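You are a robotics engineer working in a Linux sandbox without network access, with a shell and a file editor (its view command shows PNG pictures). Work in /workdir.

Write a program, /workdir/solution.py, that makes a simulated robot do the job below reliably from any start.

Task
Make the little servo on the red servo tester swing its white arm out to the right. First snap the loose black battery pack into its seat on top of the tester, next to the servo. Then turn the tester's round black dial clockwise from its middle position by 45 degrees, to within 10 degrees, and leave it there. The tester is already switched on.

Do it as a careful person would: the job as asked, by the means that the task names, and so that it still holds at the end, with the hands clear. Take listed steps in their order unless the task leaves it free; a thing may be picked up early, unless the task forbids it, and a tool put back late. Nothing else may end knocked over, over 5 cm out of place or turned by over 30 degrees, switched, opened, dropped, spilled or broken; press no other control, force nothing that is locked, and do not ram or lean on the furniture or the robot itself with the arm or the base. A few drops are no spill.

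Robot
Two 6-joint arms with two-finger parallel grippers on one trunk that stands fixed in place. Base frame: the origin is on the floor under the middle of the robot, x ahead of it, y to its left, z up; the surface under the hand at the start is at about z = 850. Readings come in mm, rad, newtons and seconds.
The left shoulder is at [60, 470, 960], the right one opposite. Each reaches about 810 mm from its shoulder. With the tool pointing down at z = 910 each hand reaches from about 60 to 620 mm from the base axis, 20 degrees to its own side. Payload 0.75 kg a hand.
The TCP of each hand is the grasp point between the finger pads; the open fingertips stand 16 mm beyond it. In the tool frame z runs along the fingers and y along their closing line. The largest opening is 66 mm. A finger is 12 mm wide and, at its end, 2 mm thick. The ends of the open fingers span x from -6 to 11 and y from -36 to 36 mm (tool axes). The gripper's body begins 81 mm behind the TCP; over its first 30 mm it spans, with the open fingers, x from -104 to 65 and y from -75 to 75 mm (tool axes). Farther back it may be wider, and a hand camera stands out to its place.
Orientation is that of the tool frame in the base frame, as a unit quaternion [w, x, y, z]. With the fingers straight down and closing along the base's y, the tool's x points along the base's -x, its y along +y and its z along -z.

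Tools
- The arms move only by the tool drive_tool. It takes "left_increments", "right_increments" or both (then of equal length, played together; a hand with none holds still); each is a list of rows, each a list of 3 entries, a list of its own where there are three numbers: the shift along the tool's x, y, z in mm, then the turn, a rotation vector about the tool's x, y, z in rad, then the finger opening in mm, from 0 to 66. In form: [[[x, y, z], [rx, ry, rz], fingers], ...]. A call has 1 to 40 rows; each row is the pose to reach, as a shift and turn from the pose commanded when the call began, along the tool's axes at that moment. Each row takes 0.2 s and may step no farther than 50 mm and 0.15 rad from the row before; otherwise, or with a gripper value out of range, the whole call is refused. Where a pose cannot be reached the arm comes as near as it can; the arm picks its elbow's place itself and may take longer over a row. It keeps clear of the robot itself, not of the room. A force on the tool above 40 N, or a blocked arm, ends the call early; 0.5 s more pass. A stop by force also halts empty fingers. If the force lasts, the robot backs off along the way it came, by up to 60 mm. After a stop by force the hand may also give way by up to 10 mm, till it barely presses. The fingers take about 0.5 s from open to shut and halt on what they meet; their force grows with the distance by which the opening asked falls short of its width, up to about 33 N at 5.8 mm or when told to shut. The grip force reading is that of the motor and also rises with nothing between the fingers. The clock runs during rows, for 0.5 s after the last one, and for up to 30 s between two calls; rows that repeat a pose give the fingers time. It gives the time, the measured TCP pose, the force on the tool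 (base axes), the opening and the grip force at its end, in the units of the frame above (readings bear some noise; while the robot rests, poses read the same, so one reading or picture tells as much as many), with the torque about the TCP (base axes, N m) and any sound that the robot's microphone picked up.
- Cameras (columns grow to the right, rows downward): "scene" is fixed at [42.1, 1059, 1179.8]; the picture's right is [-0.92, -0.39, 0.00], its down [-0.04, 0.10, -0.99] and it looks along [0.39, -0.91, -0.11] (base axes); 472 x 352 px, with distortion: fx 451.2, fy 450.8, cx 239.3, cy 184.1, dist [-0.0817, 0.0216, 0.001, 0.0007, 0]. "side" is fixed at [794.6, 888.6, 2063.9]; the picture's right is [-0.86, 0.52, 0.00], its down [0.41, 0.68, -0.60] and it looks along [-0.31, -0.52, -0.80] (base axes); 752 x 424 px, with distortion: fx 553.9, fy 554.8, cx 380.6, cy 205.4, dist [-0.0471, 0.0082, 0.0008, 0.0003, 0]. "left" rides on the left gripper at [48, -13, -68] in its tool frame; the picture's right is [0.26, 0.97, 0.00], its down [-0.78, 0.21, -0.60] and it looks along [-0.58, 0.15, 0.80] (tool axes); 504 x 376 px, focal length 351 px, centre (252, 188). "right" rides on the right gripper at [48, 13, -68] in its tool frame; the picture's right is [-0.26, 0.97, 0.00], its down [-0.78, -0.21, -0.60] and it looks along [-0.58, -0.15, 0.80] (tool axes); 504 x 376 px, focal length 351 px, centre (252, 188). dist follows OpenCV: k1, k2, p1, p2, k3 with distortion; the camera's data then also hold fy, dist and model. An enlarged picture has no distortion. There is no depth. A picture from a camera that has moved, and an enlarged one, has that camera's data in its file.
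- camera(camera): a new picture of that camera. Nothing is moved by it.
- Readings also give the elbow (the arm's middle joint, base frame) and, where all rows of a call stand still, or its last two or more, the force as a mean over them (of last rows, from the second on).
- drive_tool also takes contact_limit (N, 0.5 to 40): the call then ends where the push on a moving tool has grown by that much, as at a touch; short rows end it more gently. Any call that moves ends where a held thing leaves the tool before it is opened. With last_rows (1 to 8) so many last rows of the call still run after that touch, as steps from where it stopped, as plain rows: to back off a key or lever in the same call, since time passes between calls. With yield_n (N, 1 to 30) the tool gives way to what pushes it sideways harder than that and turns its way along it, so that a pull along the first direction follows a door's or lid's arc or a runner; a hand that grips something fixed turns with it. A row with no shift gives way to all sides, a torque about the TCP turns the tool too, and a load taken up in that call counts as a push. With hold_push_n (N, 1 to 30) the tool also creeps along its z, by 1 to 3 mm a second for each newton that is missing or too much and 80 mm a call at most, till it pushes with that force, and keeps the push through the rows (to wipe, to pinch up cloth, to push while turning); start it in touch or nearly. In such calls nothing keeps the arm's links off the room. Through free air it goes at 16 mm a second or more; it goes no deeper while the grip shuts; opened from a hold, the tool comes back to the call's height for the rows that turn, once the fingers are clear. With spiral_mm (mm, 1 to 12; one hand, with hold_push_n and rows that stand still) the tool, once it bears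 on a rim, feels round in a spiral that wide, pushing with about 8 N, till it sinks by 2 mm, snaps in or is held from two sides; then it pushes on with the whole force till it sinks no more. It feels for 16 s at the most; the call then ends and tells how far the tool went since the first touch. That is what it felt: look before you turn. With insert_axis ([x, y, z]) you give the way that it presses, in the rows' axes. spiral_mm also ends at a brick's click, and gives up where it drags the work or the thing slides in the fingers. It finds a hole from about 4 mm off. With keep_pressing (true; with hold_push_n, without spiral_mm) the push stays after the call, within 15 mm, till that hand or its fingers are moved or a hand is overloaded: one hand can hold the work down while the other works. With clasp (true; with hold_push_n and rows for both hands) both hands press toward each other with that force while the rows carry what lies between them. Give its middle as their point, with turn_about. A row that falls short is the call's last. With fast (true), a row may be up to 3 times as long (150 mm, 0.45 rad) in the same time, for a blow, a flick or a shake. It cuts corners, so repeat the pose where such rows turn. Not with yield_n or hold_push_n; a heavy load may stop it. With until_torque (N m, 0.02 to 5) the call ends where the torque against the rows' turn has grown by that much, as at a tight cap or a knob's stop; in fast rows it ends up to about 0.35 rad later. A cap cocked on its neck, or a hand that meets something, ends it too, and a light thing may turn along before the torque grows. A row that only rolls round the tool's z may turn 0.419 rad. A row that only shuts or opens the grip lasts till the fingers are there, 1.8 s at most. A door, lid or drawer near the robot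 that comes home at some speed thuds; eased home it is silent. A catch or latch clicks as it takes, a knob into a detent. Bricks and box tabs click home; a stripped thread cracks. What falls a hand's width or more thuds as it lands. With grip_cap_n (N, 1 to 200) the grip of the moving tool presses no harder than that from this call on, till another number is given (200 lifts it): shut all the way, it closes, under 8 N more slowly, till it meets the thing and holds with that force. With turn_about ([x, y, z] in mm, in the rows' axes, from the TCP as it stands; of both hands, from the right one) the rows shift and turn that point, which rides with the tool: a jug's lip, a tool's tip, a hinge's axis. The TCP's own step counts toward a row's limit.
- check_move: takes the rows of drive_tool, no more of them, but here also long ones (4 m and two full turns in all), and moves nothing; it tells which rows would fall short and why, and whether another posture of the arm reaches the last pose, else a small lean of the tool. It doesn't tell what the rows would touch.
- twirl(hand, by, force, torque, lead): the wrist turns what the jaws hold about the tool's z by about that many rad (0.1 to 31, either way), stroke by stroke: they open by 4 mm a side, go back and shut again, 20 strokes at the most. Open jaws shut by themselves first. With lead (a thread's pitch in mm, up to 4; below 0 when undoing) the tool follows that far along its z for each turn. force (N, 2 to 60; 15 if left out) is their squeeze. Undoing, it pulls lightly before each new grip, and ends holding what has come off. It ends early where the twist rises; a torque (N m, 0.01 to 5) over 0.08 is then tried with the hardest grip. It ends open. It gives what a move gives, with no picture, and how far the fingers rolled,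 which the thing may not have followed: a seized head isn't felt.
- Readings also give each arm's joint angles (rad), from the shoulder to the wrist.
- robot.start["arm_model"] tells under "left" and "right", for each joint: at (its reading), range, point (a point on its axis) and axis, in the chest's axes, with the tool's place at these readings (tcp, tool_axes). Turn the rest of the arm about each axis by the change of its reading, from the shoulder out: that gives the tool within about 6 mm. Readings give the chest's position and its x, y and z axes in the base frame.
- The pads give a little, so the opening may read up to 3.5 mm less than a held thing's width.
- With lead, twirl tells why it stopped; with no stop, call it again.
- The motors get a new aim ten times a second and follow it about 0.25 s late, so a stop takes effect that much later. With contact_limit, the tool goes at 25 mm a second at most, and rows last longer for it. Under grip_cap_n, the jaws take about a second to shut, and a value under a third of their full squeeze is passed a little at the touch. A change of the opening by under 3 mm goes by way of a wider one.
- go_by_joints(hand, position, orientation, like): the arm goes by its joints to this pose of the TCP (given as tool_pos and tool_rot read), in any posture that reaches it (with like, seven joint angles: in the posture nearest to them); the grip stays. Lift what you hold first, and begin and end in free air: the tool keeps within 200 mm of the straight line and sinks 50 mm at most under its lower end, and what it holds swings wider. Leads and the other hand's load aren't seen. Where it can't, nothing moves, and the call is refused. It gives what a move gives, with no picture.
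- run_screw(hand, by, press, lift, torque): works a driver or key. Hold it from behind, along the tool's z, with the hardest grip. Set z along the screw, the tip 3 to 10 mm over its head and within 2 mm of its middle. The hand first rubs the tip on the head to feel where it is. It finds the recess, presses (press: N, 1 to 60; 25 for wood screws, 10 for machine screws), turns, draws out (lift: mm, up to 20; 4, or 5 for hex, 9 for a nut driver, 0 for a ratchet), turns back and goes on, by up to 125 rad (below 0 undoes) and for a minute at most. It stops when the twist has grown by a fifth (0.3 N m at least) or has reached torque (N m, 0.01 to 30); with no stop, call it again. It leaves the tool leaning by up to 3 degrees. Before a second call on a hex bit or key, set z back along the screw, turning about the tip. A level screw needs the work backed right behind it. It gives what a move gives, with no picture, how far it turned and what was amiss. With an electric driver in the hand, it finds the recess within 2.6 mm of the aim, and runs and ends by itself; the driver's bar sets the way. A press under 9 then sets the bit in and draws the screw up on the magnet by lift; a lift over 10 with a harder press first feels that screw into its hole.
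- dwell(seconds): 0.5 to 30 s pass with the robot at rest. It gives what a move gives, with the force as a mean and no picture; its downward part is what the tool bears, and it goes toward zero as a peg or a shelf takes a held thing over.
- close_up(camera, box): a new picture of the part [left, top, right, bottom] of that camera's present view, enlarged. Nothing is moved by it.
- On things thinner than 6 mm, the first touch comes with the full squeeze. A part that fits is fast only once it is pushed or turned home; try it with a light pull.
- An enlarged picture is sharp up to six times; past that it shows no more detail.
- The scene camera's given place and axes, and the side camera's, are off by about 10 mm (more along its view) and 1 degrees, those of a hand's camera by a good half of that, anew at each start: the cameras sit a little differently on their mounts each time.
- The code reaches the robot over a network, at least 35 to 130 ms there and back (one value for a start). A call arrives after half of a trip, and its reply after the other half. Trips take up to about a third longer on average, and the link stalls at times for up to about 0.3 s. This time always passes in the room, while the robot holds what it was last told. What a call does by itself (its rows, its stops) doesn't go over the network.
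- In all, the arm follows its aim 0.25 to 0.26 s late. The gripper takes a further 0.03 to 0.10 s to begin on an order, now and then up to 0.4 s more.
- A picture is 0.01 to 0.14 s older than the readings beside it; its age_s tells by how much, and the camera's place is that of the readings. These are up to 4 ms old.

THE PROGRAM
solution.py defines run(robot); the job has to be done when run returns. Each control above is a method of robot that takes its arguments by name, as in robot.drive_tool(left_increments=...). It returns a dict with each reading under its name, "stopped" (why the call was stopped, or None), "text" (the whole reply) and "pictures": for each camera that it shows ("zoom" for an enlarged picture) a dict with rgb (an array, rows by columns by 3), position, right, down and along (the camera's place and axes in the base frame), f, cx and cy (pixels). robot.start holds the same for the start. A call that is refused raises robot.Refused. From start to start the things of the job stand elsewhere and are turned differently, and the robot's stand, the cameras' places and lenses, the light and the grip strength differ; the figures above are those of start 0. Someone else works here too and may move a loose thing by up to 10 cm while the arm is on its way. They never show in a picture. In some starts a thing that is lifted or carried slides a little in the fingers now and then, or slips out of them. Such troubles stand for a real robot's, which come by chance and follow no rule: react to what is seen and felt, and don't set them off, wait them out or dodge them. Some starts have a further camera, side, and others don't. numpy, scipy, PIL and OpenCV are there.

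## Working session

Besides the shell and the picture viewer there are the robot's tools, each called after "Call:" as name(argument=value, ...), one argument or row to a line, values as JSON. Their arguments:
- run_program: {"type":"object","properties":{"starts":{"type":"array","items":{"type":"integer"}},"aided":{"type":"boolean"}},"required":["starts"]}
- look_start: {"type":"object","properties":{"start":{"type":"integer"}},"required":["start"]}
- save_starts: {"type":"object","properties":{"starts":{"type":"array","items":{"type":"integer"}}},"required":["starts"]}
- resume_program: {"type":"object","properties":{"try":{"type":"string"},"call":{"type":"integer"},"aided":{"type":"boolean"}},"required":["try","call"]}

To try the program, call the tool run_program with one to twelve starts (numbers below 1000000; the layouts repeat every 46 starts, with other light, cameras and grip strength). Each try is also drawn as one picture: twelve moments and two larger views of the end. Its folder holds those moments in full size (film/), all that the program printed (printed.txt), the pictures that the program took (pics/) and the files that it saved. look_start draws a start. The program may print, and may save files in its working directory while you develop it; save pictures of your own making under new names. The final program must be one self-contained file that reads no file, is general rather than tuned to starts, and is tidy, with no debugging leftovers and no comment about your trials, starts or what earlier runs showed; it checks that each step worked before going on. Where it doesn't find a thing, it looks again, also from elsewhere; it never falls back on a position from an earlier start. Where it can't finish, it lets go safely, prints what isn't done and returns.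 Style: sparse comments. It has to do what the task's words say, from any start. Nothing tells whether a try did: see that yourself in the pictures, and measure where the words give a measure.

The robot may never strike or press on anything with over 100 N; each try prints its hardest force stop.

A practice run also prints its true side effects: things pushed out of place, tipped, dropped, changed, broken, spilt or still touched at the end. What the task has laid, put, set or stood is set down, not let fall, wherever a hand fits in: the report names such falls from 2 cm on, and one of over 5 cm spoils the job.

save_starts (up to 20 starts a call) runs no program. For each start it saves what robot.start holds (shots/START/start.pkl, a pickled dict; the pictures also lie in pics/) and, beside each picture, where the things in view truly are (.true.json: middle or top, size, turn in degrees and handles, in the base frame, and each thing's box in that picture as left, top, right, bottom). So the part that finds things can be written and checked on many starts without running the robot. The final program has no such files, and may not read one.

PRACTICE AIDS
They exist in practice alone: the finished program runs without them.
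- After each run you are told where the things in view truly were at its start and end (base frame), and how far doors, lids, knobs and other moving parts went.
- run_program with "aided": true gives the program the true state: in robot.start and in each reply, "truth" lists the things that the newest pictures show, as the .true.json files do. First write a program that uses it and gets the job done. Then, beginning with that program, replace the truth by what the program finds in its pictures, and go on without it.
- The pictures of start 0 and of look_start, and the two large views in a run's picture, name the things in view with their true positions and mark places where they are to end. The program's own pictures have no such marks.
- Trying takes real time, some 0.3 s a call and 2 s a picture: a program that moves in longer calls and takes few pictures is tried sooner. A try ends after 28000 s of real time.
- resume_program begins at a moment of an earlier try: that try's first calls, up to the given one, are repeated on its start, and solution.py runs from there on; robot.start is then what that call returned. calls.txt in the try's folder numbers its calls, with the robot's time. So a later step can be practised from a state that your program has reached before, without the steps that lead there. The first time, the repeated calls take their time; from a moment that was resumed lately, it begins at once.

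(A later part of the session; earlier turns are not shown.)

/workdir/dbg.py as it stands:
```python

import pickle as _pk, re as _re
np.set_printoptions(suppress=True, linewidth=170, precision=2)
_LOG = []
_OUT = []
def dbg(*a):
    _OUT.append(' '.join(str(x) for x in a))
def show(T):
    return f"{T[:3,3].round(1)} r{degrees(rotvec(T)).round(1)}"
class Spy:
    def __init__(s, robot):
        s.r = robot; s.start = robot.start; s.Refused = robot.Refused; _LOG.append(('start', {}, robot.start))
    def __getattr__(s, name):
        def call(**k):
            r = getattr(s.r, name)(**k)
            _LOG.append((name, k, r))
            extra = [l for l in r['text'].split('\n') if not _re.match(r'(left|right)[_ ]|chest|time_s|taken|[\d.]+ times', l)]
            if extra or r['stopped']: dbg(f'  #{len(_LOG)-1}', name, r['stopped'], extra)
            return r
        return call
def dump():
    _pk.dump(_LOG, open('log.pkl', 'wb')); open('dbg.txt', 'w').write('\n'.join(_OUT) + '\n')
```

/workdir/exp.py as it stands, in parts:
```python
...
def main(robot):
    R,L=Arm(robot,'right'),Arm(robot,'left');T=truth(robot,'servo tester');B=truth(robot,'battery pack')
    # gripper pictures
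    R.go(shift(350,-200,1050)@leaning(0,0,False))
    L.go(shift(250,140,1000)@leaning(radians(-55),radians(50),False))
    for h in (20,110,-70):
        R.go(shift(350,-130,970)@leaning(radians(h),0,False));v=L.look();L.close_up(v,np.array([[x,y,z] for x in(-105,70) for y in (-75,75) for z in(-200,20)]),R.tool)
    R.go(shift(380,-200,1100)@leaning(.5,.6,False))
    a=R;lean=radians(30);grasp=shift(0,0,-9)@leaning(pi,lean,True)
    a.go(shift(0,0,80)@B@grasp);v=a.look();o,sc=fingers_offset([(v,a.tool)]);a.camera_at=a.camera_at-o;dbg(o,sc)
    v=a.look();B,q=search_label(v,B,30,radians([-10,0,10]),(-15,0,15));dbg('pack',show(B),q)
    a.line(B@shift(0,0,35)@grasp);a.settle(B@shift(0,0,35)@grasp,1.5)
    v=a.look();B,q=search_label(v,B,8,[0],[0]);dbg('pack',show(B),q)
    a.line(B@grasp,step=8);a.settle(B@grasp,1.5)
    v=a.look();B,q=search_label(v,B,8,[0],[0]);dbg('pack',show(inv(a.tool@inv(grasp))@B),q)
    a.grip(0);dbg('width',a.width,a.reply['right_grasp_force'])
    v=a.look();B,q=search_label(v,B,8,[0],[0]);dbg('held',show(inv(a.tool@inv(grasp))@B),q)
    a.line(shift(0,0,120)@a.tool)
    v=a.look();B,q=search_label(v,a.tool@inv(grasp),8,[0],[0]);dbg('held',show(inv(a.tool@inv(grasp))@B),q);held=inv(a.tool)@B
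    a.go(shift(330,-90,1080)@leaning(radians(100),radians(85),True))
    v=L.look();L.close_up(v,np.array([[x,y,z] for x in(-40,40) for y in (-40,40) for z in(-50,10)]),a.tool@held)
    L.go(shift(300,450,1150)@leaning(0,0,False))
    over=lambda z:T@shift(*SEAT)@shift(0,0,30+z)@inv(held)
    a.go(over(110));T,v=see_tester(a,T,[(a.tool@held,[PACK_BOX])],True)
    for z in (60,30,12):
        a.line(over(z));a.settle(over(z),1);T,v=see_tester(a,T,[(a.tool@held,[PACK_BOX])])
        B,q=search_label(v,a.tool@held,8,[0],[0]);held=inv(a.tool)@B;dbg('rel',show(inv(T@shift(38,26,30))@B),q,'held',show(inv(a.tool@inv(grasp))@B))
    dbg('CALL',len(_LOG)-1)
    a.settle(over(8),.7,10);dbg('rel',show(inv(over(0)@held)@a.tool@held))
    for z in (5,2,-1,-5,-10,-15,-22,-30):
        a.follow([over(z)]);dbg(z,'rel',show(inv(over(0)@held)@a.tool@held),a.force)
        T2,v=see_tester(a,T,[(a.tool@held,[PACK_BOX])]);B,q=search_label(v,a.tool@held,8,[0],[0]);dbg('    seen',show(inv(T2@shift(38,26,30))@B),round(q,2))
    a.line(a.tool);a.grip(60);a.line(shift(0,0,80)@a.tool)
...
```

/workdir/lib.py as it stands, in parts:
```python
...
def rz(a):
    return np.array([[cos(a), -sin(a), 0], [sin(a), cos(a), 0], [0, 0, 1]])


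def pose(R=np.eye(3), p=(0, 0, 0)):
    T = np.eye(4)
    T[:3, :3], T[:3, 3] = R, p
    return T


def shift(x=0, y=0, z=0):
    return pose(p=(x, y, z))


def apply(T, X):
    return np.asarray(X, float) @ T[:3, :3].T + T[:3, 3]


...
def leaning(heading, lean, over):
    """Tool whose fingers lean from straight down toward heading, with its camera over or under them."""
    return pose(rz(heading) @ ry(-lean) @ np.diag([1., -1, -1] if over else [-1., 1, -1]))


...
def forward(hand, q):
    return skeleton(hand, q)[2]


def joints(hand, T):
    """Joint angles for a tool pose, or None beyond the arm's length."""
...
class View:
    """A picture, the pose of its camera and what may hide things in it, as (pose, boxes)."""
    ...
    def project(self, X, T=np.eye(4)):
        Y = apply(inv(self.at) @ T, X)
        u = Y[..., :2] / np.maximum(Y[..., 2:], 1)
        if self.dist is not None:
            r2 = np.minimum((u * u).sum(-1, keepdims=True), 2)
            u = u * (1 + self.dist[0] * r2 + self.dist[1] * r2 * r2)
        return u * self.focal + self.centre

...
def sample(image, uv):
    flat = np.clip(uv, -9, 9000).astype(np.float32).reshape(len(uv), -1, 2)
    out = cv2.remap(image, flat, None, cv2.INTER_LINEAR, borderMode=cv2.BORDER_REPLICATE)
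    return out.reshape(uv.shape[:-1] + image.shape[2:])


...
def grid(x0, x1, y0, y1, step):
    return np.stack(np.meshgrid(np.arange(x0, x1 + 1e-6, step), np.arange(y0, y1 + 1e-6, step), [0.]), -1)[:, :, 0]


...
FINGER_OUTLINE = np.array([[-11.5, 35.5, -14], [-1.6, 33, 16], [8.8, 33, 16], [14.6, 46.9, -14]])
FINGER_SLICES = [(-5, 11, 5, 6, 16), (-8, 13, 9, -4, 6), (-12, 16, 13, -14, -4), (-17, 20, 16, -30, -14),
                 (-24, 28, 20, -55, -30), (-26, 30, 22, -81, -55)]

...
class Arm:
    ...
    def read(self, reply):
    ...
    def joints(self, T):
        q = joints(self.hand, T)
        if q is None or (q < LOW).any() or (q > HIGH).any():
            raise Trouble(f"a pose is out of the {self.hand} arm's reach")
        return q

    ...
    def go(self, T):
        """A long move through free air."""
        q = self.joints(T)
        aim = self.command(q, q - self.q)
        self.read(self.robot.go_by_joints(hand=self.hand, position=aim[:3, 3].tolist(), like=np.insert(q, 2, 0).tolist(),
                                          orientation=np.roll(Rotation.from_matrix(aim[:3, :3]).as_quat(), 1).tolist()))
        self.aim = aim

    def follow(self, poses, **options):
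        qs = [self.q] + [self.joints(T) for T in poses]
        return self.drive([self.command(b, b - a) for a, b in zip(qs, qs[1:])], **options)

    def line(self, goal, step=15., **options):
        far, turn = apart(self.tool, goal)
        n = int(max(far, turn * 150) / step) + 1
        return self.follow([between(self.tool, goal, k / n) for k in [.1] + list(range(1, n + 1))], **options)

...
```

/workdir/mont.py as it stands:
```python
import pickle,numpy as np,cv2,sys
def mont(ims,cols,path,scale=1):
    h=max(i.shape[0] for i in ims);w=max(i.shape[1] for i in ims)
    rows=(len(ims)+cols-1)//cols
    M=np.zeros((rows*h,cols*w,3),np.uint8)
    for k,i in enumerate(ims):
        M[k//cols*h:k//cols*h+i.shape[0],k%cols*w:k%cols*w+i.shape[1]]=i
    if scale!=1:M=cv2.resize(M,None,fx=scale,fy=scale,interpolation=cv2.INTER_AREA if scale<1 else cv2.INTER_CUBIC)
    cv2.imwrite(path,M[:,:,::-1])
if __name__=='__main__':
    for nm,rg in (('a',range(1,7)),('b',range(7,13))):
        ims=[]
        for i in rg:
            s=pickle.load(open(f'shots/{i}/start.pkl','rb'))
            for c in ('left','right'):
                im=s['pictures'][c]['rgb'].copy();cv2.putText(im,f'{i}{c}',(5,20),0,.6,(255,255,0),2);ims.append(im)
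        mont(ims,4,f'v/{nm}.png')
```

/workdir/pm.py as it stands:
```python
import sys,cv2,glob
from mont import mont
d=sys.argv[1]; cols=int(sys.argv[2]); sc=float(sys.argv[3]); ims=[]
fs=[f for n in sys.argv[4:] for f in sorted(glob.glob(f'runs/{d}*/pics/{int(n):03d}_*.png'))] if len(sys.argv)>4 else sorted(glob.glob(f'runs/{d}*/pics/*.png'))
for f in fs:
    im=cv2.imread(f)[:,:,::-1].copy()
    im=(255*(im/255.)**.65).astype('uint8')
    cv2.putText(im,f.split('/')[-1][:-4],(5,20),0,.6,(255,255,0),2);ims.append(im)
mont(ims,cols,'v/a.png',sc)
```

View /workdir/v/a.png

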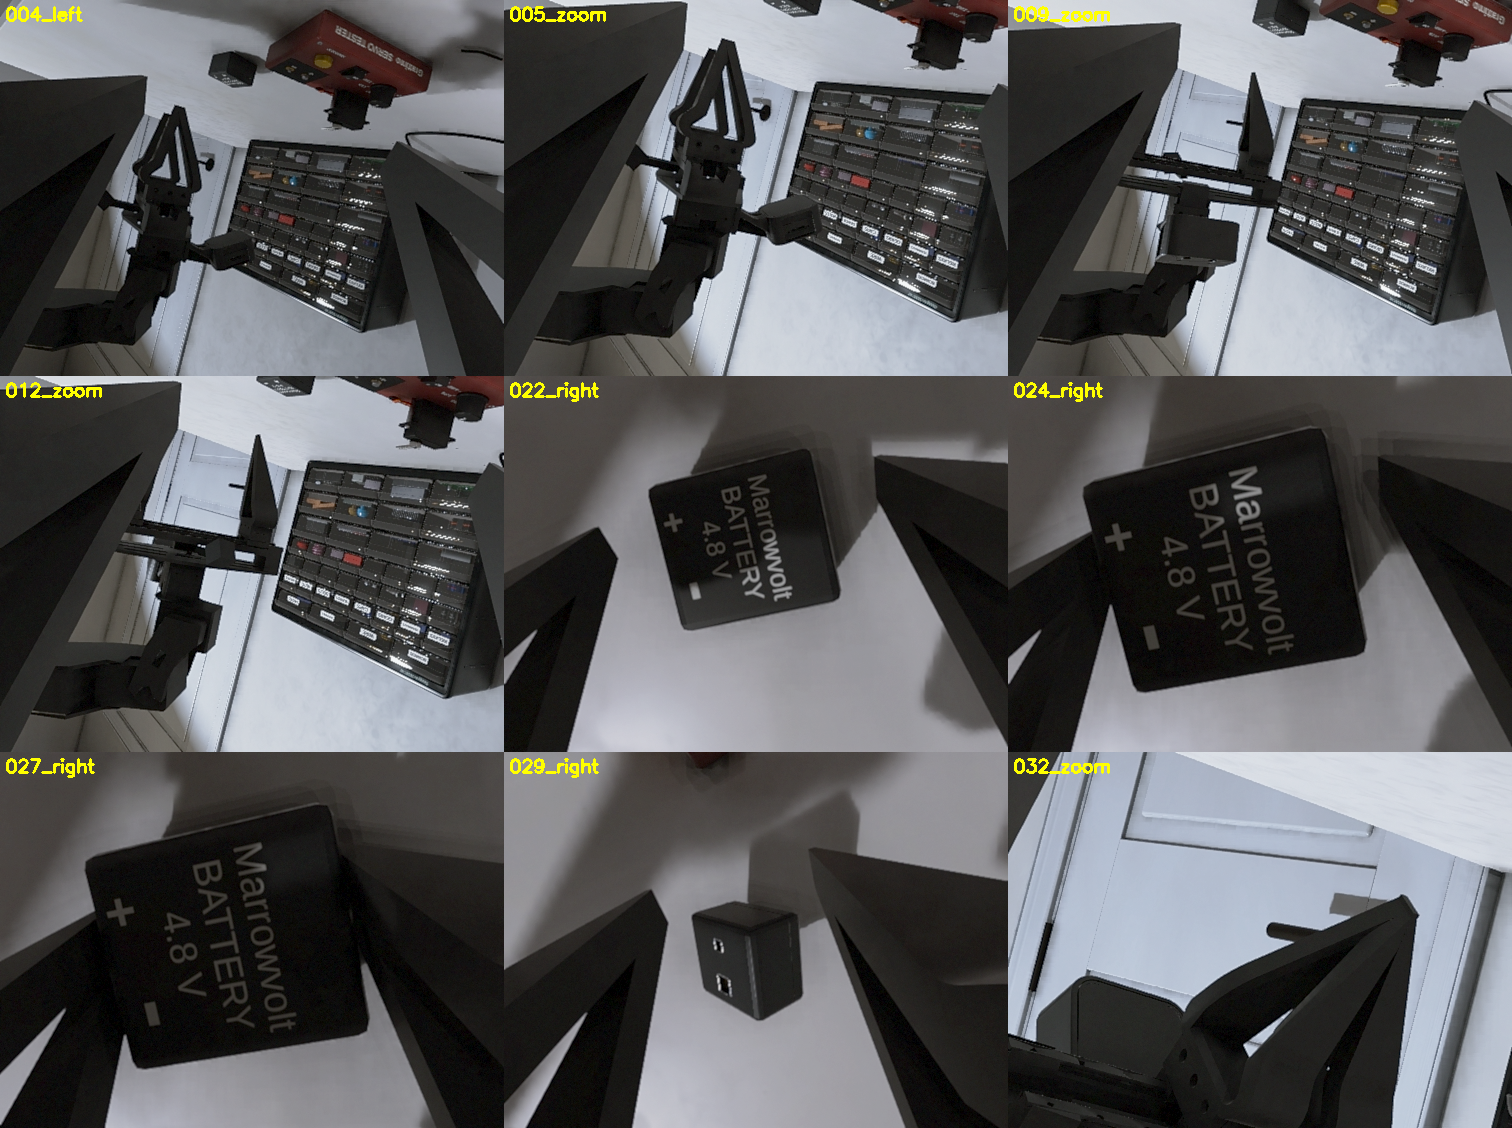

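```bash
cd /workdir; cat > /tmp/a.py <<'E'
import pickle
L=pickle.load(open('/workdir/runs/006_start24/log.pkl','rb'))
for i in (20,22,24,26,29):
    n,k,r=L[i]
    print(i,n,r['time_s'],r['right_tool_pos'],r['right_width'],r['right_grasp_force'],r['right_contact_force'],r['stopped'],[x for x in r if 'sound' in x])
    for t in r.get('truth',[]):
        if t['name']=='battery pack': print('    ',t)
print(L[26][2]['text'])
for i in range(20,32):
    for t in L[i][2].get('truth',[]):
        if t['name']=='battery pack': print(i,'    ',t)
print(L[24][1])
E
python /tmp/a.py; ls runs/006_start24/film; cat runs/006_start24/printed.txt
```

```text
20 drive_tool 20.6 [448.9, -198.8, 869.1] 66.0 0.0 [2.4, 0.4, 6.2] None []
     {'name': 'battery pack', 'centre': [450.0, -200.0, 865.0], 'size': [44.0, 48.0, 30.0], 'yaw': -90.0, 'tilt': 0, 'foot_top_z': [850.0, 880.0]}
22 drive_tool 22.7 [448.5, -198.2, 868.4] 47.6 33.6 [-5.7, -1.8, 3.3] None []
     {'name': 'battery pack', 'centre': [452.0, -200.0, 865.0], 'size': [44.0, 48.0, 30.0], 'yaw': -91.0, 'tilt': 0, 'foot_top_z': [850.0, 880.0]}
24 drive_tool 26.1 [448.7, -198.1, 987.7] 38.8 0.1 [-1.0, 0.7, -9.3] None []
     {'name': 'battery pack', 'centre': [441.0, -212.0, 896.0], 'size': [44.0, 48.0, 30.0], 'yaw': 80.0, 'tilt': 138, 'foot_top_z': [868.0, 923.0]}
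26 go_by_joints 27.6 [448.6, -199.1, 989.6] 0.0 26.2 [-7.1, -1.7, -3.3] stopped (right hand): the held thing left the tool; the commanded pose is now the measured one []
     {'name': 'battery pack', 'centre': [373.0, -326.0, 865.0], 'size': [44.0, 48.0, 30.0], 'yaw': -159.0, 'tilt': 0, 'foot_top_z': [850.0, 880.0]}
29 go_by_joints 30.3 [448.9, -199.1, 989.9] 0.0 25.8 [-4.8, -1.6, -2.4] None []
     {'name': 'battery pack', 'centre': [373.0, -326.0, 865.0], 'size': [44.0, 48.0, 30.0], 'yaw': -159.0, 'tilt': 0, 'foot_top_z': [850.0, 880.0]}
time_s: 27.6
left_tool_pos: [247.4, 141.5, 1007.9]
left_tool_rot: [0.382, 0.421, 0.798, -0.198]
left_contact_force: [-0.9, 1.2, -3.6]
left_wrist_torque: [-0.33, -0.16, -0.12]
left_width: 65.9
left_grasp_force: 0.1
left_joint angles: [1.112, -0.351, 0.0, 2.365, -0.442, 0.269, 0.513]
left_elbow: [38.6, 511.4, 1260.4]
right_tool_pos: [448.6, -199.1, 989.6]
right_tool_rot: [-0.146, 0.672, 0.698, 0.2]
right_contact_force: [-7.1, -1.7, -3.3]
right_wrist_torque: [0.06, -0.4, -0.17]
right_width: 0.0
right_grasp_force: 26.2
right_joint angles: [0.438, 0.223, 0.0, 1.599, 0.476, 1.082, 1.792]
right_elbow: [172.5, -416.3, 1238.5]
chest position: [-0.1, -0.1, 960.1]
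chest axes: [[1.0, 0.0, 0.0], [0.0, 1.0, 0.0], [0.0, 0.0, 1.0]]
stopped (right hand): the held thing left the tool; the commanded pose is now the measured one
20      {'name': 'battery pack', 'centre': [450.0, -200.0, 865.0], 'size': [44.0, 48.0, 30.0], 'yaw': -90.0, 'tilt': 0, 'foot_top_z': [850.0, 880.0]}
21      {'name': 'battery pack', 'centre': [450.0, -200.0, 865.0], 'size': [44.0, 48.0, 30.0], 'yaw': -90.0, 'tilt': 0, 'foot_top_z': [850.0, 880.0]}
22      {'name': 'battery pack', 'centre': [452.0, -200.0, 865.0], 'size': [44.0, 48.0, 30.0], 'yaw': -91.0, 'tilt': 0, 'foot_top_z': [850.0, 880.0]}
23      {'name': 'battery pack', 'centre': [452.0, -200.0, 865.0], 'size': [44.0, 48.0, 30.0], 'yaw': -91.0, 'tilt': 0, 'foot_top_z': [850.0, 880.0]}
24      {'name': 'battery pack', 'centre': [441.0, -212.0, 896.0], 'size': [44.0, 48.0, 30.0], 'yaw': 80.0, 'tilt': 138, 'foot_top_z': [868.0, 923.0]}
25      {'name': 'battery pack', 'centre': [432.0, -230.0, 888.0], 'size': [44.0, 48.0, 30.0], 'yaw': 96.0, 'tilt': 109, 'foot_top_z': [852.0, 924.0]}
26      {'name': 'battery pack', 'centre': [373.0, -326.0, 865.0], 'size': [44.0, 48.0, 30.0], 'yaw': -159.0, 'tilt': 0, 'foot_top_z': [850.0, 880.0]}
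27      {'name': 'battery pack', 'centre': [373.0, -326.0, 865.0], 'size': [44.0, 48.0, 30.0], 'yaw': -159.0, 'tilt': 0, 'foot_top_z': [850.0, 880.0]}
28      {'name': 'battery pack', 'centre': [373.0, -326.0, 865.0], 'size': [44.0, 48.0, 30.0], 'yaw': -159.0, 'tilt': 0, 'foot_top_z': [850.0, 880.0]}
29      {'name': 'battery pack', 'centre': [373.0, -326.0, 865.0], 'size': [44.0, 48.0, 30.0], 'yaw': -159.0, 'tilt': 0, 'foot_top_z': [850.0, 880.0]}
30      {'name': 'battery pack', 'centre': [373.0, -326.0, 865.0], 'size': [44.0, 48.0, 30.0], 'yaw': -159.0, 'tilt': 0, 'foot_top_z': [850.0, 880.0]}
31      {'name': 'battery pack', 'centre': [373.0, -326.0, 865.0], 'size': [44.0, 48.0, 30.0], 'yaw': -159.0, 'tilt': 0, 'foot_top_z': [850.0, 880.0]}
{'right_increments': [[[13.16422019094108, 8.210572812189184, -19.416765513712903], [-0.04048848156172125, 0.015617257393120441, -0.019781998871056698], 0.0], [[18.736793933648755, 8.666883310708727, -30.112642745388598], [-0.04057600079056785, 0.015536901134349985, -0.019690722664188445], 0.0], [[24.925892352736184, 9.169648931306483, -41.99495586000671], [-0.04067433073042175, 0.015450683258039164, -0.019583766757029095], 0.0], [[31.112169329158178, 9.6680661093028, -53.87476551997497], [-0.04077355761456201, 0.015368119621121227, -0.019471075887870996], 0.0], [[37.2956031858067, 10.162270383463465, -65.75167830768169], [-0.0408734313381173, 0.015289622817737976, -0.019352764105858518], 0.0], [[43.47618150981501, 10.652403313591776, -77.62532619914703], [-0.0409737096132391, 0.015215576537668958, -0.019228956701894624], 0.0], [[50.552804031693796, 10.47036763225151, -89.0651962647554], [-0.03985302367627657, 0.015414204307543547, -0.021279208215405843], 0.0], [[55.82875282703188, 11.621023012061983, -101.36148007566612], [-0.04117456369612617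, 0.015082233157943254, -0.018965376465095975], 0.0], [[62.00074339181677, 12.099780105448644, -113.22337053412502], [-0.041274713455573125, 0.015023573946843715, -0.018825855838269033], 0.0], [[68.16986735310641, 12.574996772142981, -125.08075997487424], [-0.0413744183356262, 0.01497064871018835, -0.018681331139861503], 0.0]]}
00_0s.png
01_7s.png
02_12s.png
03_17s.png
04_23s.png
05_30s.png
06_42s.png
07_47s.png
08_52s.png
09_58s.png
10_65s.png
11_65s.png
```

```bash
cd /workdir; cat > t13.py <<'E'
from lib import *
from mont import mont
import pickle
L=pickle.load(open('runs/006_start24/log.pkl','rb'))
def tool(r,h): return pose(Rotation.from_quat(np.roll(r[h+'_tool_rot'],-1)).as_matrix(),r[h+'_tool_pos'])
ims=[]
for i,ax in ((3,0),(6,1),(9,1)):
    T=tool(L[i][2],'right'); v=View(L[i+2][2]['pictures']['zoom'])
    print(i,apply(inv(T),v.at[:3,3]).round())
    # rectified picture on the plane through the tool axis
    g=grid(-130,130,-230,40,.5); X=np.zeros(g.shape); X[...,ax]=g[...,0]; X[...,2]=g[...,1]
    im=sample(v.rgb,v.project(X,T)); im=(255*(im/255)**.5).astype('uint8')
    for a in range(-120,130,20): cv2.line(im,(int((a+130)*2),0),(int((a+130)*2),540),(255,255,0) if a else (255,0,0),1) if a%40==0 else None
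    for a in range(-200,41,40): cv2.line(im,(0,int((a+230)*2)),(520,int((a+230)*2)),(255,255,0) if a else (255,0,0),1)
    ims.append(im)
mont(ims,3,'v/a.png')
E
python t13.py
```

```text
3 [ 34. 367. -42.]
6 [-364.   33.  -41.]
9 [368. -36. -44.]
```

View /workdir/v/a.png

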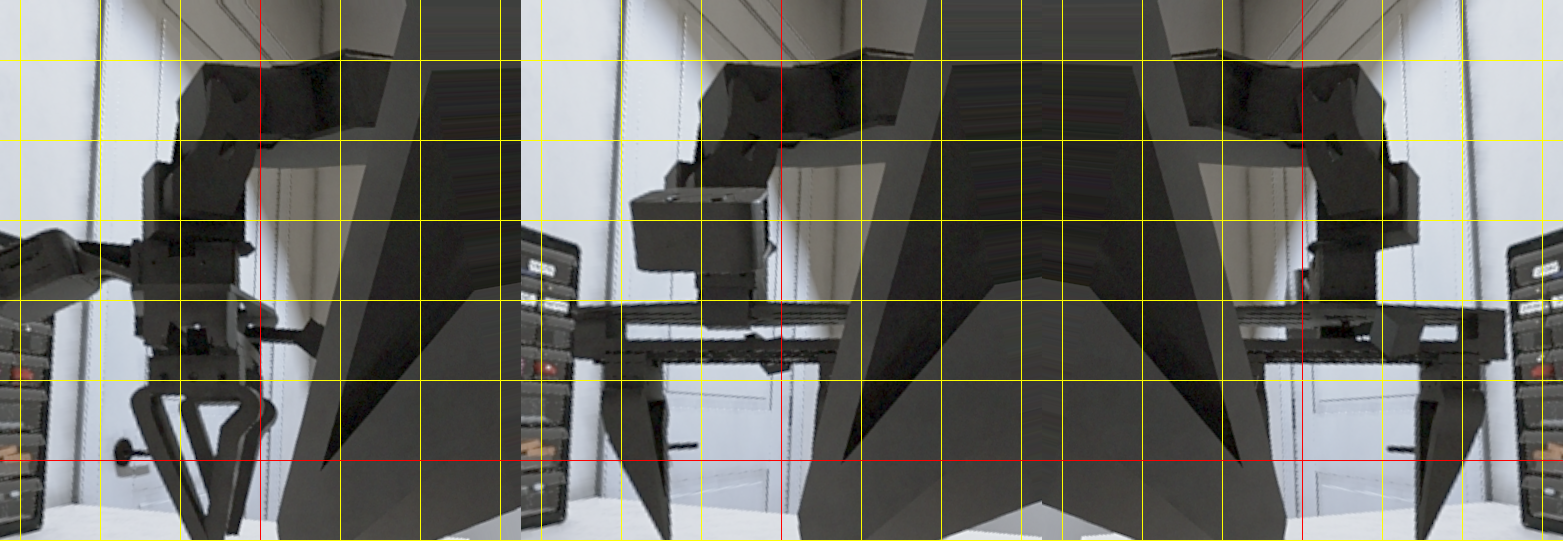

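```bash
cd /workdir; python - <<'E'
s=open('src/p2_vis.py').read()
s=s.replace("""FINGER_SLICES = [(-5, 11, 5, 6, 16), (-8, 13, 9, -4, 6), (-12, 16, 13, -14, -4), (-17, 20, 16, -30, -14),
                 (-24, 28, 20, -55, -30), (-26, 30, 22, -81, -55)]""","""FINGER_SLICES = [(-5, 11, 6, 6, 16), (-8, 13, 10, -4, 6), (-12, 16, 14, -14, -4), (-18, 21, 20, -30, -14),
                 (-27, 30, 30, -55, -30), (-27, 30, 32, -81, -55)]""")
open('src/p2_vis.py','w').write(s)
s=open('exp.py').read()
a=s.index("    # gripper pictures"); b=s.index("    a=R;lean")
s=s[:a]+"    L.go(shift(300,450,1150)@leaning(0,0,False))\n"+s[b:]
a=s.index("    a.go(shift(330,-90,1080)"); b=s.index("    over=lambda")
s=s[:a]+s[b:]
s=s.replace("shift(0,0,120)@a.tool","shift(0,0,85)@a.tool").replace("a.go(over(110))","a.line(over(60))").replace("for z in (60,30,12)","for z in (30,12)")
open('exp.py','w').write(s)
E
cat src/p1_geom.py src/p2_vis.py src/p3_arm.py dbg.py > lib.py; cat lib.py exp.py > solution.py
```

```text
(no output)
```

Call:
run_program(
  starts=[70],
  aided=true,
)

```text
start 70: the program ran to its end; ended at 17 s after 14 calls; force stops 0; side effects: servo tester/pack is still touched; picture: runs/007_start70/film.png
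truly, at the start (base frame, mm): servo tester middle [474.0, -40.0, 884.0], turned -161.0 degrees; servo angle dial middle [502.0, -5.0, 889.0], turned to -0.0 degrees (shut -90.0, open 90.0); battery pack middle [450.0, -200.0, 865.0], turned -90.0 degrees; sweep button middle [425.0, -27.0, 883.0], slid to -0.0 (shut 0.0, open 3.0); servo tester switch middle [459.0, -16.0, 882.0], turned to 12.0 degrees (shut -12.0, open 12.0); servo horn middle [511.0, -63.0, 921.0], turned to -0.0 degrees (shut -92.0, open 92.0); jumper wire middle [506.0, 78.0, 852.0], turned 50.0 degrees; jumper wire middle [528.0, 202.0, 852.0], turned -55.0 degrees; practice board middle [570.0, 140.0, 858.0], turned -86.0 degrees; flux brush middle [538.0, 275.0, 866.0], turned -32.0 degrees; jumper wire middle [569.0, 229.0, 852.0], turned -15.0 degrees; three-way terminal block middle [628.0, 165.0, 857.0], turned -62.0 degrees; alcohol dispenser middle [550.0, 350.0, 894.0], turned -90.0 degrees
truly, at the end (base frame, mm): servo tester middle [474.0, -40.0, 884.0], turned -161.0 degrees; servo angle dial middle [502.0, -5.0, 889.0], turned to -0.0 degrees (shut -90.0, open 90.0); battery pack middle [452.0, -201.0, 949.0], turned -89.0 degrees; servo horn middle [511.0, -63.0, 921.0], turned to -0.0 degrees (shut -92.0, open 92.0); sweep button middle [425.0, -27.0, 883.0], slid to -0.0 (shut 0.0, open 3.0); servo tester switch middle [459.0, -16.0, 882.0], turned to 12.0 degrees (shut -12.0, open 12.0); jumper wire middle [506.0, 78.0, 852.0], turned 50.0 degrees; alcohol dispenser dish middle [550.0, 350.0, 950.0], slid to -0.0 (shut 0.0, open 7.0); practice board middle [570.0, 140.0, 858.0], turned -86.0 degrees; alcohol dispenser middle [550.0, 350.0, 894.0], turned -90.0 degrees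; vise crank middle [540.0, 583.0, 886.0], turned to 0.0 degrees (shut 0.0, open 3960.0); printed block middle [555.0, 472.0, 863.0], turned -66.0 degrees; flux brush middle [538.0, 275.0, 866.0], turned -32.0 degrees; three-way terminal block middle [628.0, 165.0, 857.0], turned -62.0 degrees; jumper wire middle [528.0, 202.0, 852.0], turned -55.0 degrees
truly, parts that move: servo angle dial turns from -90 (shut) to 90 (open) degrees: -0 at the start, -0 to -0 on the way, -0 at the end; sweep button slides from 0 (shut) to 3 (open) mm: -0 at the start, -0 to -0 on the way, -0 at the end; servo tester switch turns from -12 (shut) to 12 (open) degrees: 12 at the start, 12 to 12 on the way, 12 at the end; servo horn turns from -92 (shut) to 92 (open) degrees: -0 at the start, -0 to -0 on the way, -0 at the end; vise crank turns from 0 (shut) to 3960 (open) degrees: 0 at the start, 0 to 0 on the way, 0 at the end; alcohol dispenser dish slides from 0 (shut) to 7 (open) mm: -0 at the start, -0 to -0 on the way, -0 at the end
```

```bash
cd /workdir; cat runs/007_start70/dbg.txt | cut -c1-260; cat > /tmp/a.py <<'E'
import sys; sys.path.insert(0,'/workdir')
from lib import *
T=pose(rz(radians(-161)),[474,-40,880])
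for l in (0,10,20,30):
  for over in (True,False):
    print(l,over,joints('right',T@shift(38,26,50)@leaning(pi,radians(l),over)))
E
python /tmp/a.py
```

```text
[-0.35  0.8   1.95] 0.61029226
pack [ 449.6 -200.7  875.7] r[  2.9  -4.6 -89.7] 0.979580817703822
   settle 1.8 [-1.  4. -1. -0. -1.  1.] [ 1.  1. -3. -3.  2.  4.]
pack [ 447.8 -199.4  876.1] r[  2.   -4.7 -89.4] 0.9513410633831907
   settle 1.7 [ 1.  4. -1. -3. -2.  3.] [-1.  0.  5.  4. -3.  3.]
pack [-0.7 -1.7 -0.4] r[-1.3  0.1 -0.3] 0.9621446826747865
width 47.5 33.1
held [-0.2  0.5 -0.7] r[-1.   0.2 -0.8] 0.9731122567220865
held [ 0.5  0.  -1.8] r[0.9 1.4 0. ] 0.9804596632134042
Traceback (most recent call last):
  File "solution.py", line 555, in run
    try: main(Spy(robot))
         ~~~~^^^^^^^^^^^^
  File "solution.py", line 579, in main
    a.line(over(60));T,v=see_tester(a,T,[(a.tool@held,[PACK_BOX])],True)
    ~~~~~~^^^^^^^^^^
  File "solution.py", line 491, in line
    return self.follow([between(self.tool, goal, k / n) for k in [.1] + list(range(1, n + 1))], **options)
           ~~~~~~~~~~~^^^^^^^^^^^^^^^^^^^^^^^^^^^^^^^^^^^^^^^^^^^^^^^^^^^^^^^^^^^^^^^^^^^^^^^^^^^^^^^^^^^^
  File "solution.py", line 485, in follow
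    qs = [self.q] + [self.joints(T) for T in poses]
                     ~~~~~~~~~~~^^^
  File "solution.py", line 450, in joints
    raise Trouble(f"a pose is out of the {self.hand} arm's reach")
<run_path>.Trouble: a pose is out of the right arm's reach

0 True [ 0.79  0.77  0.82 -0.    1.56 -2.68]
0 False [0.79 0.77 0.82 0.   1.56 0.46]
10 True [ 0.82  0.62  1.09 -0.09  1.28 -2.63]
10 False [ 0.82  0.62  1.09 -0.09  1.28  0.51]
20 True [ 0.86  0.52  1.3  -0.2   1.03 -2.54]
20 False [ 0.86  0.52  1.3  -0.2   1.03  0.6 ]
30 True [ 0.89  0.44  1.48 -0.38  0.8  -2.38]
30 False [ 0.89  0.44  1.48 -0.38  0.8   0.76]
```

```bash
cd /workdir; python - <<'E'
s=open('src/p3_arm.py').read()
s=s.replace('''    def line(self''','''    def swing(self, goal):
        q = self.joints(goal)
        n = int(abs(q - self.q).max() / .1) + 2
        return self.follow([forward(self.hand, self.q + (q - self.q) * k / n) for k in range(1, n + 1)])

    def line(self''')
open('src/p3_arm.py','w').write(s)
s=open('exp.py').read()
s=s.replace("a.line(over(60));","a.swing(over(90));").replace("for z in (30,12)","for z in (50,25,12)")
open('exp.py','w').write(s)
E
cat src/p1_geom.py src/p2_vis.py src/p3_arm.py dbg.py > lib.py; cat lib.py exp.py > solution.py
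```

```text
(no output)
```

Call:
run_program(
  starts=[70],
  aided=true,
)

```text
start 70: the program ran to its end; ended at 18 s after 15 calls; force stops 0; side effects: servo tester/pack tipped; picture: runs/008_start70/film.png
truly, at the start (base frame, mm): servo tester middle [474.0, -40.0, 884.0], turned -161.0 degrees; servo angle dial middle [502.0, -5.0, 889.0], turned to -0.0 degrees (shut -90.0, open 90.0); battery pack middle [450.0, -200.0, 865.0], turned -90.0 degrees; sweep button middle [425.0, -27.0, 883.0], slid to -0.0 (shut 0.0, open 3.0); servo tester switch middle [459.0, -16.0, 882.0], turned to 12.0 degrees (shut -12.0, open 12.0); servo horn middle [511.0, -63.0, 921.0], turned to -0.0 degrees (shut -92.0, open 92.0); jumper wire middle [506.0, 78.0, 852.0], turned 50.0 degrees; jumper wire middle [528.0, 202.0, 852.0], turned -55.0 degrees; practice board middle [570.0, 140.0, 858.0], turned -86.0 degrees; flux brush middle [538.0, 275.0, 866.0], turned -32.0 degrees; jumper wire middle [569.0, 229.0, 852.0], turned -15.0 degrees; three-way terminal block middle [628.0, 165.0, 857.0], turned -62.0 degrees; alcohol dispenser middle [550.0, 350.0, 894.0], turned -90.0 degrees
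truly, at the end (base frame, mm): servo tester middle [474.0, -40.0, 884.0], turned -161.0 degrees; servo angle dial middle [502.0, -5.0, 889.0], turned to -0.0 degrees (shut -90.0, open 90.0); battery pack middle [434.0, -194.0, 872.0], turned 100.0 degrees; servo horn middle [511.0, -63.0, 921.0], turned to -0.0 degrees (shut -92.0, open 92.0); sweep button middle [425.0, -27.0, 883.0], slid to -0.0 (shut 0.0, open 3.0); servo tester switch middle [459.0, -16.0, 882.0], turned to 12.0 degrees (shut -12.0, open 12.0); jumper wire middle [506.0, 78.0, 852.0], turned 50.0 degrees; alcohol dispenser dish middle [550.0, 350.0, 950.0], slid to -0.0 (shut 0.0, open 7.0); practice board middle [570.0, 140.0, 858.0], turned -86.0 degrees; alcohol dispenser middle [550.0, 350.0, 894.0], turned -90.0 degrees; vise crank middle [540.0, 583.0, 886.0], turned to 0.0 degrees (shut 0.0, open 3960.0); printed block middle [555.0, 472.0, 863.0], turned -66.0 degrees; flux brush middle [538.0, 275.0, 866.0], turned -32.0 degrees; three-way terminal block middle [628.0, 165.0, 857.0], turned -62.0 degrees; jumper wire middle [528.0, 202.0, 852.0], turned -55.0 degrees
truly, parts that move: servo angle dial turns from -90 (shut) to 90 (open) degrees: -0 at the start, -0 to -0 on the way, -0 at the end; sweep button slides from 0 (shut) to 3 (open) mm: -0 at the start, -0 to -0 on the way, -0 at the end; servo tester switch turns from -12 (shut) to 12 (open) degrees: 12 at the start, 12 to 12 on the way, 12 at the end; servo horn turns from -92 (shut) to 92 (open) degrees: -0 at the start, -0 to -0 on the way, -0 at the end; vise crank turns from 0 (shut) to 3960 (open) degrees: 0 at the start, 0 to 0 on the way, 0 at the end; alcohol dispenser dish slides from 0 (shut) to 7 (open) mm: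 -0 at the start, -0 to -0 on the way, -0 at the end
```

```bash
cd /workdir; cat runs/008_start70/dbg.txt | cut -c1-260
```

```text
[-0.35  0.8   1.95] 0.61029226
pack [ 449.6 -200.7  875.7] r[  2.9  -4.6 -89.7] 0.979580817703822
pack [ 448.  -199.4  876.4] r[  2.3  -4.8 -89.4] 0.9551376564142705
   settle 1.6 [-1.  4. -4. -6.  5.  7.] [ -1.   1.   2.  10.   2. -11.]
pack [-1.7 -2.4 -0.4] r[-1.4  0.5  0.4] 0.962409220234811
width 47.7 32.6
held [-1.5  0.6 -0.8] r[-1.2  0.2 -0.6] 0.9702590283992314
held [ 9.7  2.3 -6.2] r[4.7 2.9 0.5] 0.06664701501714537
  #14 drive_tool stopped in row 1 (right hand): the held thing left the tool; the commanded pose is now the measured one ['stopped in row 1 (right hand): the held thing left the tool; the commanded pose is now the measured one']
tester 15 [479.  -29.8 880. ] r[  -0.   -0. -161.] 0 0
Traceback (most recent call last):
  File "solution.py", line 560, in run
    try: main(Spy(robot))
         ~~~~^^^^^^^^^^^^
  File "solution.py", line 586, in main
    a.line(over(z));a.settle(over(z),1);T,v=see_tester(a,T,[(a.tool@held,[PACK_BOX])])
    ~~~~~~^^^^^^^^^
  File "solution.py", line 496, in line
    return self.follow([between(self.tool, goal, k / n) for k in [.1] + list(range(1, n + 1))], **options)
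           ~~~~~~~~~~~^^^^^^^^^^^^^^^^^^^^^^^^^^^^^^^^^^^^^^^^^^^^^^^^^^^^^^^^^^^^^^^^^^^^^^^^^^^^^^^^^^^^
  File "solution.py", line 485, in follow
    qs = [self.q] + [self.joints(T) for T in poses]
                     ~~~~~~~~~~~^^^
  File "solution.py", line 450, in joints
    raise Trouble(f"a pose is out of the {self.hand} arm's reach")
<run_path>.Trouble: a pose is out of the right arm's reach
```

```bash
cd /workdir; cat > /tmp/a.py <<'E'
import pickle,sys
for d in ('007_start70','008_start70'):
  L=pickle.load(open(f'/workdir/runs/{d}/log.pkl','rb'))
  for i in range(8,len(L)):
    n,k,r=L[i]
    print(i,n,[r.get(x) for x in ('time_s','right_tool_pos','right_width','right_grasp_force','right_contact_force')],[(t['centre'],t['yaw'],t['tilt']) for t in r.get('truth',[]) if t['name']=='battery pack'])
E
python /tmp/a.py; ls runs/008_start70/pics; python pm.py 008 3 1 $(ls runs/008_start70/pics | grep right.png | tail -4 | cut -c1-3 | sed 's/^0*//')
```

```text
8 drive_tool [10.3, [448.3, -199.6, 868.9], 66.3, 0.1, [4.0, 1.5, 5.7]] [([450.0, -200.0, 865.0], -90.0, 0)]
9 drive_tool [11.1, [449.2, -199.2, 868.3], 66.3, 0.0, [-13.4, -6.5, 1.2]] [([450.0, -200.0, 865.0], -90.0, 0)]
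10 camera [None, None, None, None, None] [([450.0, -200.0, 865.0], -90.0, 0)]
11 drive_tool [13.8, [449.6, -198.9, 868.4], 47.5, 33.1, [-5.1, -3.5, 2.9]] [([453.0, -200.0, 865.0], -91.0, 0)]
12 camera [None, None, None, None, None] [([453.0, -200.0, 865.0], -91.0, 0)]
13 drive_tool [16.6, [449.5, -199.5, 952.9], 47.4, 31.4, [0.2, -0.2, -9.3]] [([452.0, -201.0, 948.0], -89.0, 3)]
14 camera [None, None, None, None, None] [([452.0, -201.0, 949.0], -89.0, 3)]
8 drive_tool [10.2, [449.7, -200.4, 867.9], 66.3, 0.1, [-12.0, -3.3, 0.0]] [([450.0, -200.0, 865.0], -90.0, 0)]
9 camera [None, None, None, None, None] [([450.0, -200.0, 865.0], -90.0, 0)]
10 drive_tool [13.1, [450.4, -200.3, 868.4], 47.7, 32.6, [-4.8, -2.9, 2.8]] [([454.0, -200.0, 865.0], -91.0, 0)]
11 camera [None, None, None, None, None] [([454.0, -200.0, 865.0], -91.0, 0)]
12 drive_tool [15.9, [450.0, -200.7, 954.2], 48.5, 0.0, [-0.7, 1.2, -10.2]] [([456.0, -196.0, 912.0], -88.0, 41)]
13 camera [None, None, None, None, None] [([450.0, -192.0, 893.0], -72.0, 63)]
14 drive_tool [17.6, [450.3, -200.5, 958.0], 0.0, 26.2, [-3.1, -2.3, -2.4]] [([434.0, -194.0, 872.0], 100.0, 90)]
15 camera [None, None, None, None, None] [([434.0, -194.0, 872.0], 100.0, 90)]
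000_left.json
000_left.png
000_right.json
000_right.png
000_scene.json
000_scene.png
000_side.json
000_side.png
003_right.json
003_right.png
004_right.json
004_right.png
007_right.json
007_right.png
010_right.json
010_right.png
013_right.json
013_right.png
015_right.json
015_right.png
017_right.json
017_right.png
```

View /workdir/v/a.png

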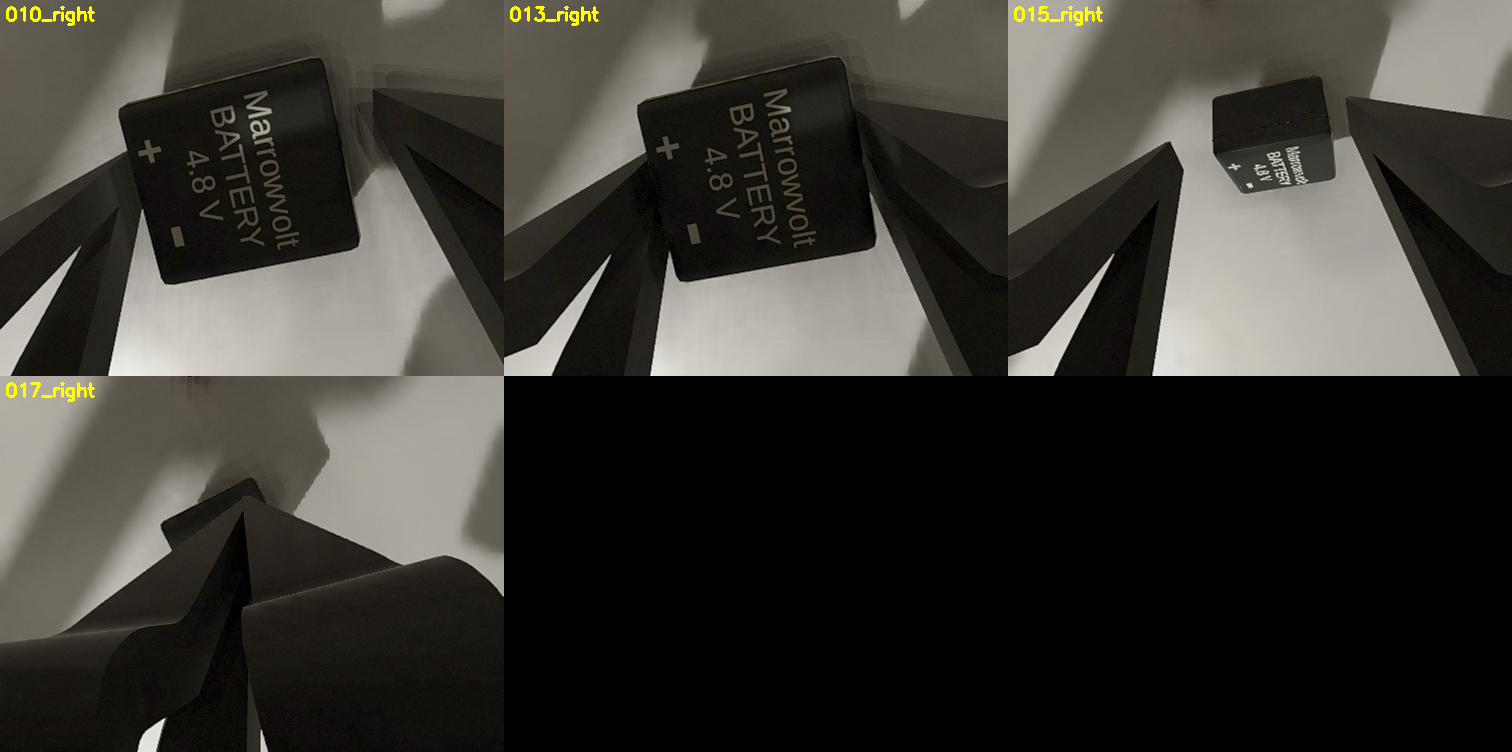

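Call:
run_program(
  starts=[3],
  aided=true,
)

```text
start 3: the program ran to its end; ended at 72 s after 57 calls; force stops 19, the hardest at 55 N; side effects: none; picture: runs/009_start3/film.png
truly, at the start (base frame, mm): servo tester middle [485.0, -88.0, 884.0], turned 161.0 degrees; servo angle dial middle [529.0, -78.0, 889.0], turned to -0.0 degrees (shut -90.0, open 90.0); sweep button middle [454.0, -48.0, 883.0], slid to -0.0 (shut 0.0, open 3.0); servo tester switch middle [488.0, -60.0, 882.0], turned to 12.0 degrees (shut -12.0, open 12.0); servo horn middle [501.0, -129.0, 921.0], turned to -0.0 degrees (shut -92.0, open 92.0); jumper wire middle [506.0, 28.0, 852.0], turned 50.0 degrees; battery pack middle [450.0, -250.0, 865.0], turned -90.0 degrees; jumper wire middle [529.0, 151.0, 852.0], turned -55.0 degrees; practice board middle [570.0, 90.0, 858.0], turned -86.0 degrees; flux brush middle [538.0, 225.0, 866.0], turned -32.0 degrees; jumper wire middle [569.0, 179.0, 852.0], turned -15.0 degrees; alcohol dispenser dish middle [550.0, 300.0, 950.0], slid to -0.0 (shut 0.0, open 7.0); three-way terminal block middle [628.0, 115.0, 857.0], turned -62.0 degrees; alcohol dispenser middle [550.0, 300.0, 894.0], turned -90.0 degrees
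truly, at the end (base frame, mm): servo tester middle [485.0, -88.0, 884.0], turned 161.0 degrees; servo angle dial middle [529.0, -78.0, 889.0], turned to 0.0 degrees (shut -90.0, open 90.0); servo horn middle [501.0, -129.0, 921.0], turned to 0.0 degrees (shut -92.0, open 92.0); battery pack middle [461.0, -88.0, 897.0], turned 162.0 degrees; sweep button middle [454.0, -48.0, 883.0], slid to -0.0 (shut 0.0, open 3.0); servo tester switch middle [488.0, -60.0, 882.0], turned to 12.0 degrees (shut -12.0, open 12.0); jumper wire middle [506.0, 28.0, 852.0], turned 50.0 degrees; practice board middle [570.0, 90.0, 858.0], turned -86.0 degrees; jumper wire middle [529.0, 151.0, 852.0], turned -55.0 degrees; three-way terminal block middle [628.0, 115.0, 857.0], turned -62.0 degrees; jumper wire middle [569.0, 179.0, 852.0], turned -15.0 degrees; flux brush middle [538.0, 225.0, 866.0], turned -32.0 degrees; alcohol dispenser dish middle [550.0, 300.0, 950.0], slid to -0.0 (shut 0.0, open 7.0); vise crank middle [540.0, 533.0, 886.0], turned to 0.0 degrees (shut 0.0, open 3960.0); printed block middle [555.0, 422.0, 863.0], turned -66.0 degrees; alcohol dispenser middle [550.0, 300.0, 894.0], turned -90.0 degrees
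truly, parts that move: servo angle dial turns from -90 (shut) to 90 (open) degrees: -0 at the start, -0 to -0 on the way, 0 at the end; sweep button slides from 0 (shut) to 3 (open) mm: -0 at the start, -0 to -0 on the way, -0 at the end; servo tester switch turns from -12 (shut) to 12 (open) degrees: 12 at the start, 12 to 12 on the way, 12 at the end; servo horn turns from -92 (shut) to 92 (open) degrees: -0 at the start, -0 to -0 on the way, 0 at the end; alcohol dispenser dish slides from 0 (shut) to 7 (open) mm: -0 at the start, -0 to -0 on the way, -0 at the end; vise crank turns from 0 (shut) to 3960 (open) degrees: 0 at the start, 0 to 0 on the way, 0 at the end; vise jaw slides from 0 (shut) to 44 (open) mm: 0 at the start, 0 to 0 on the way, 0 at the end
```

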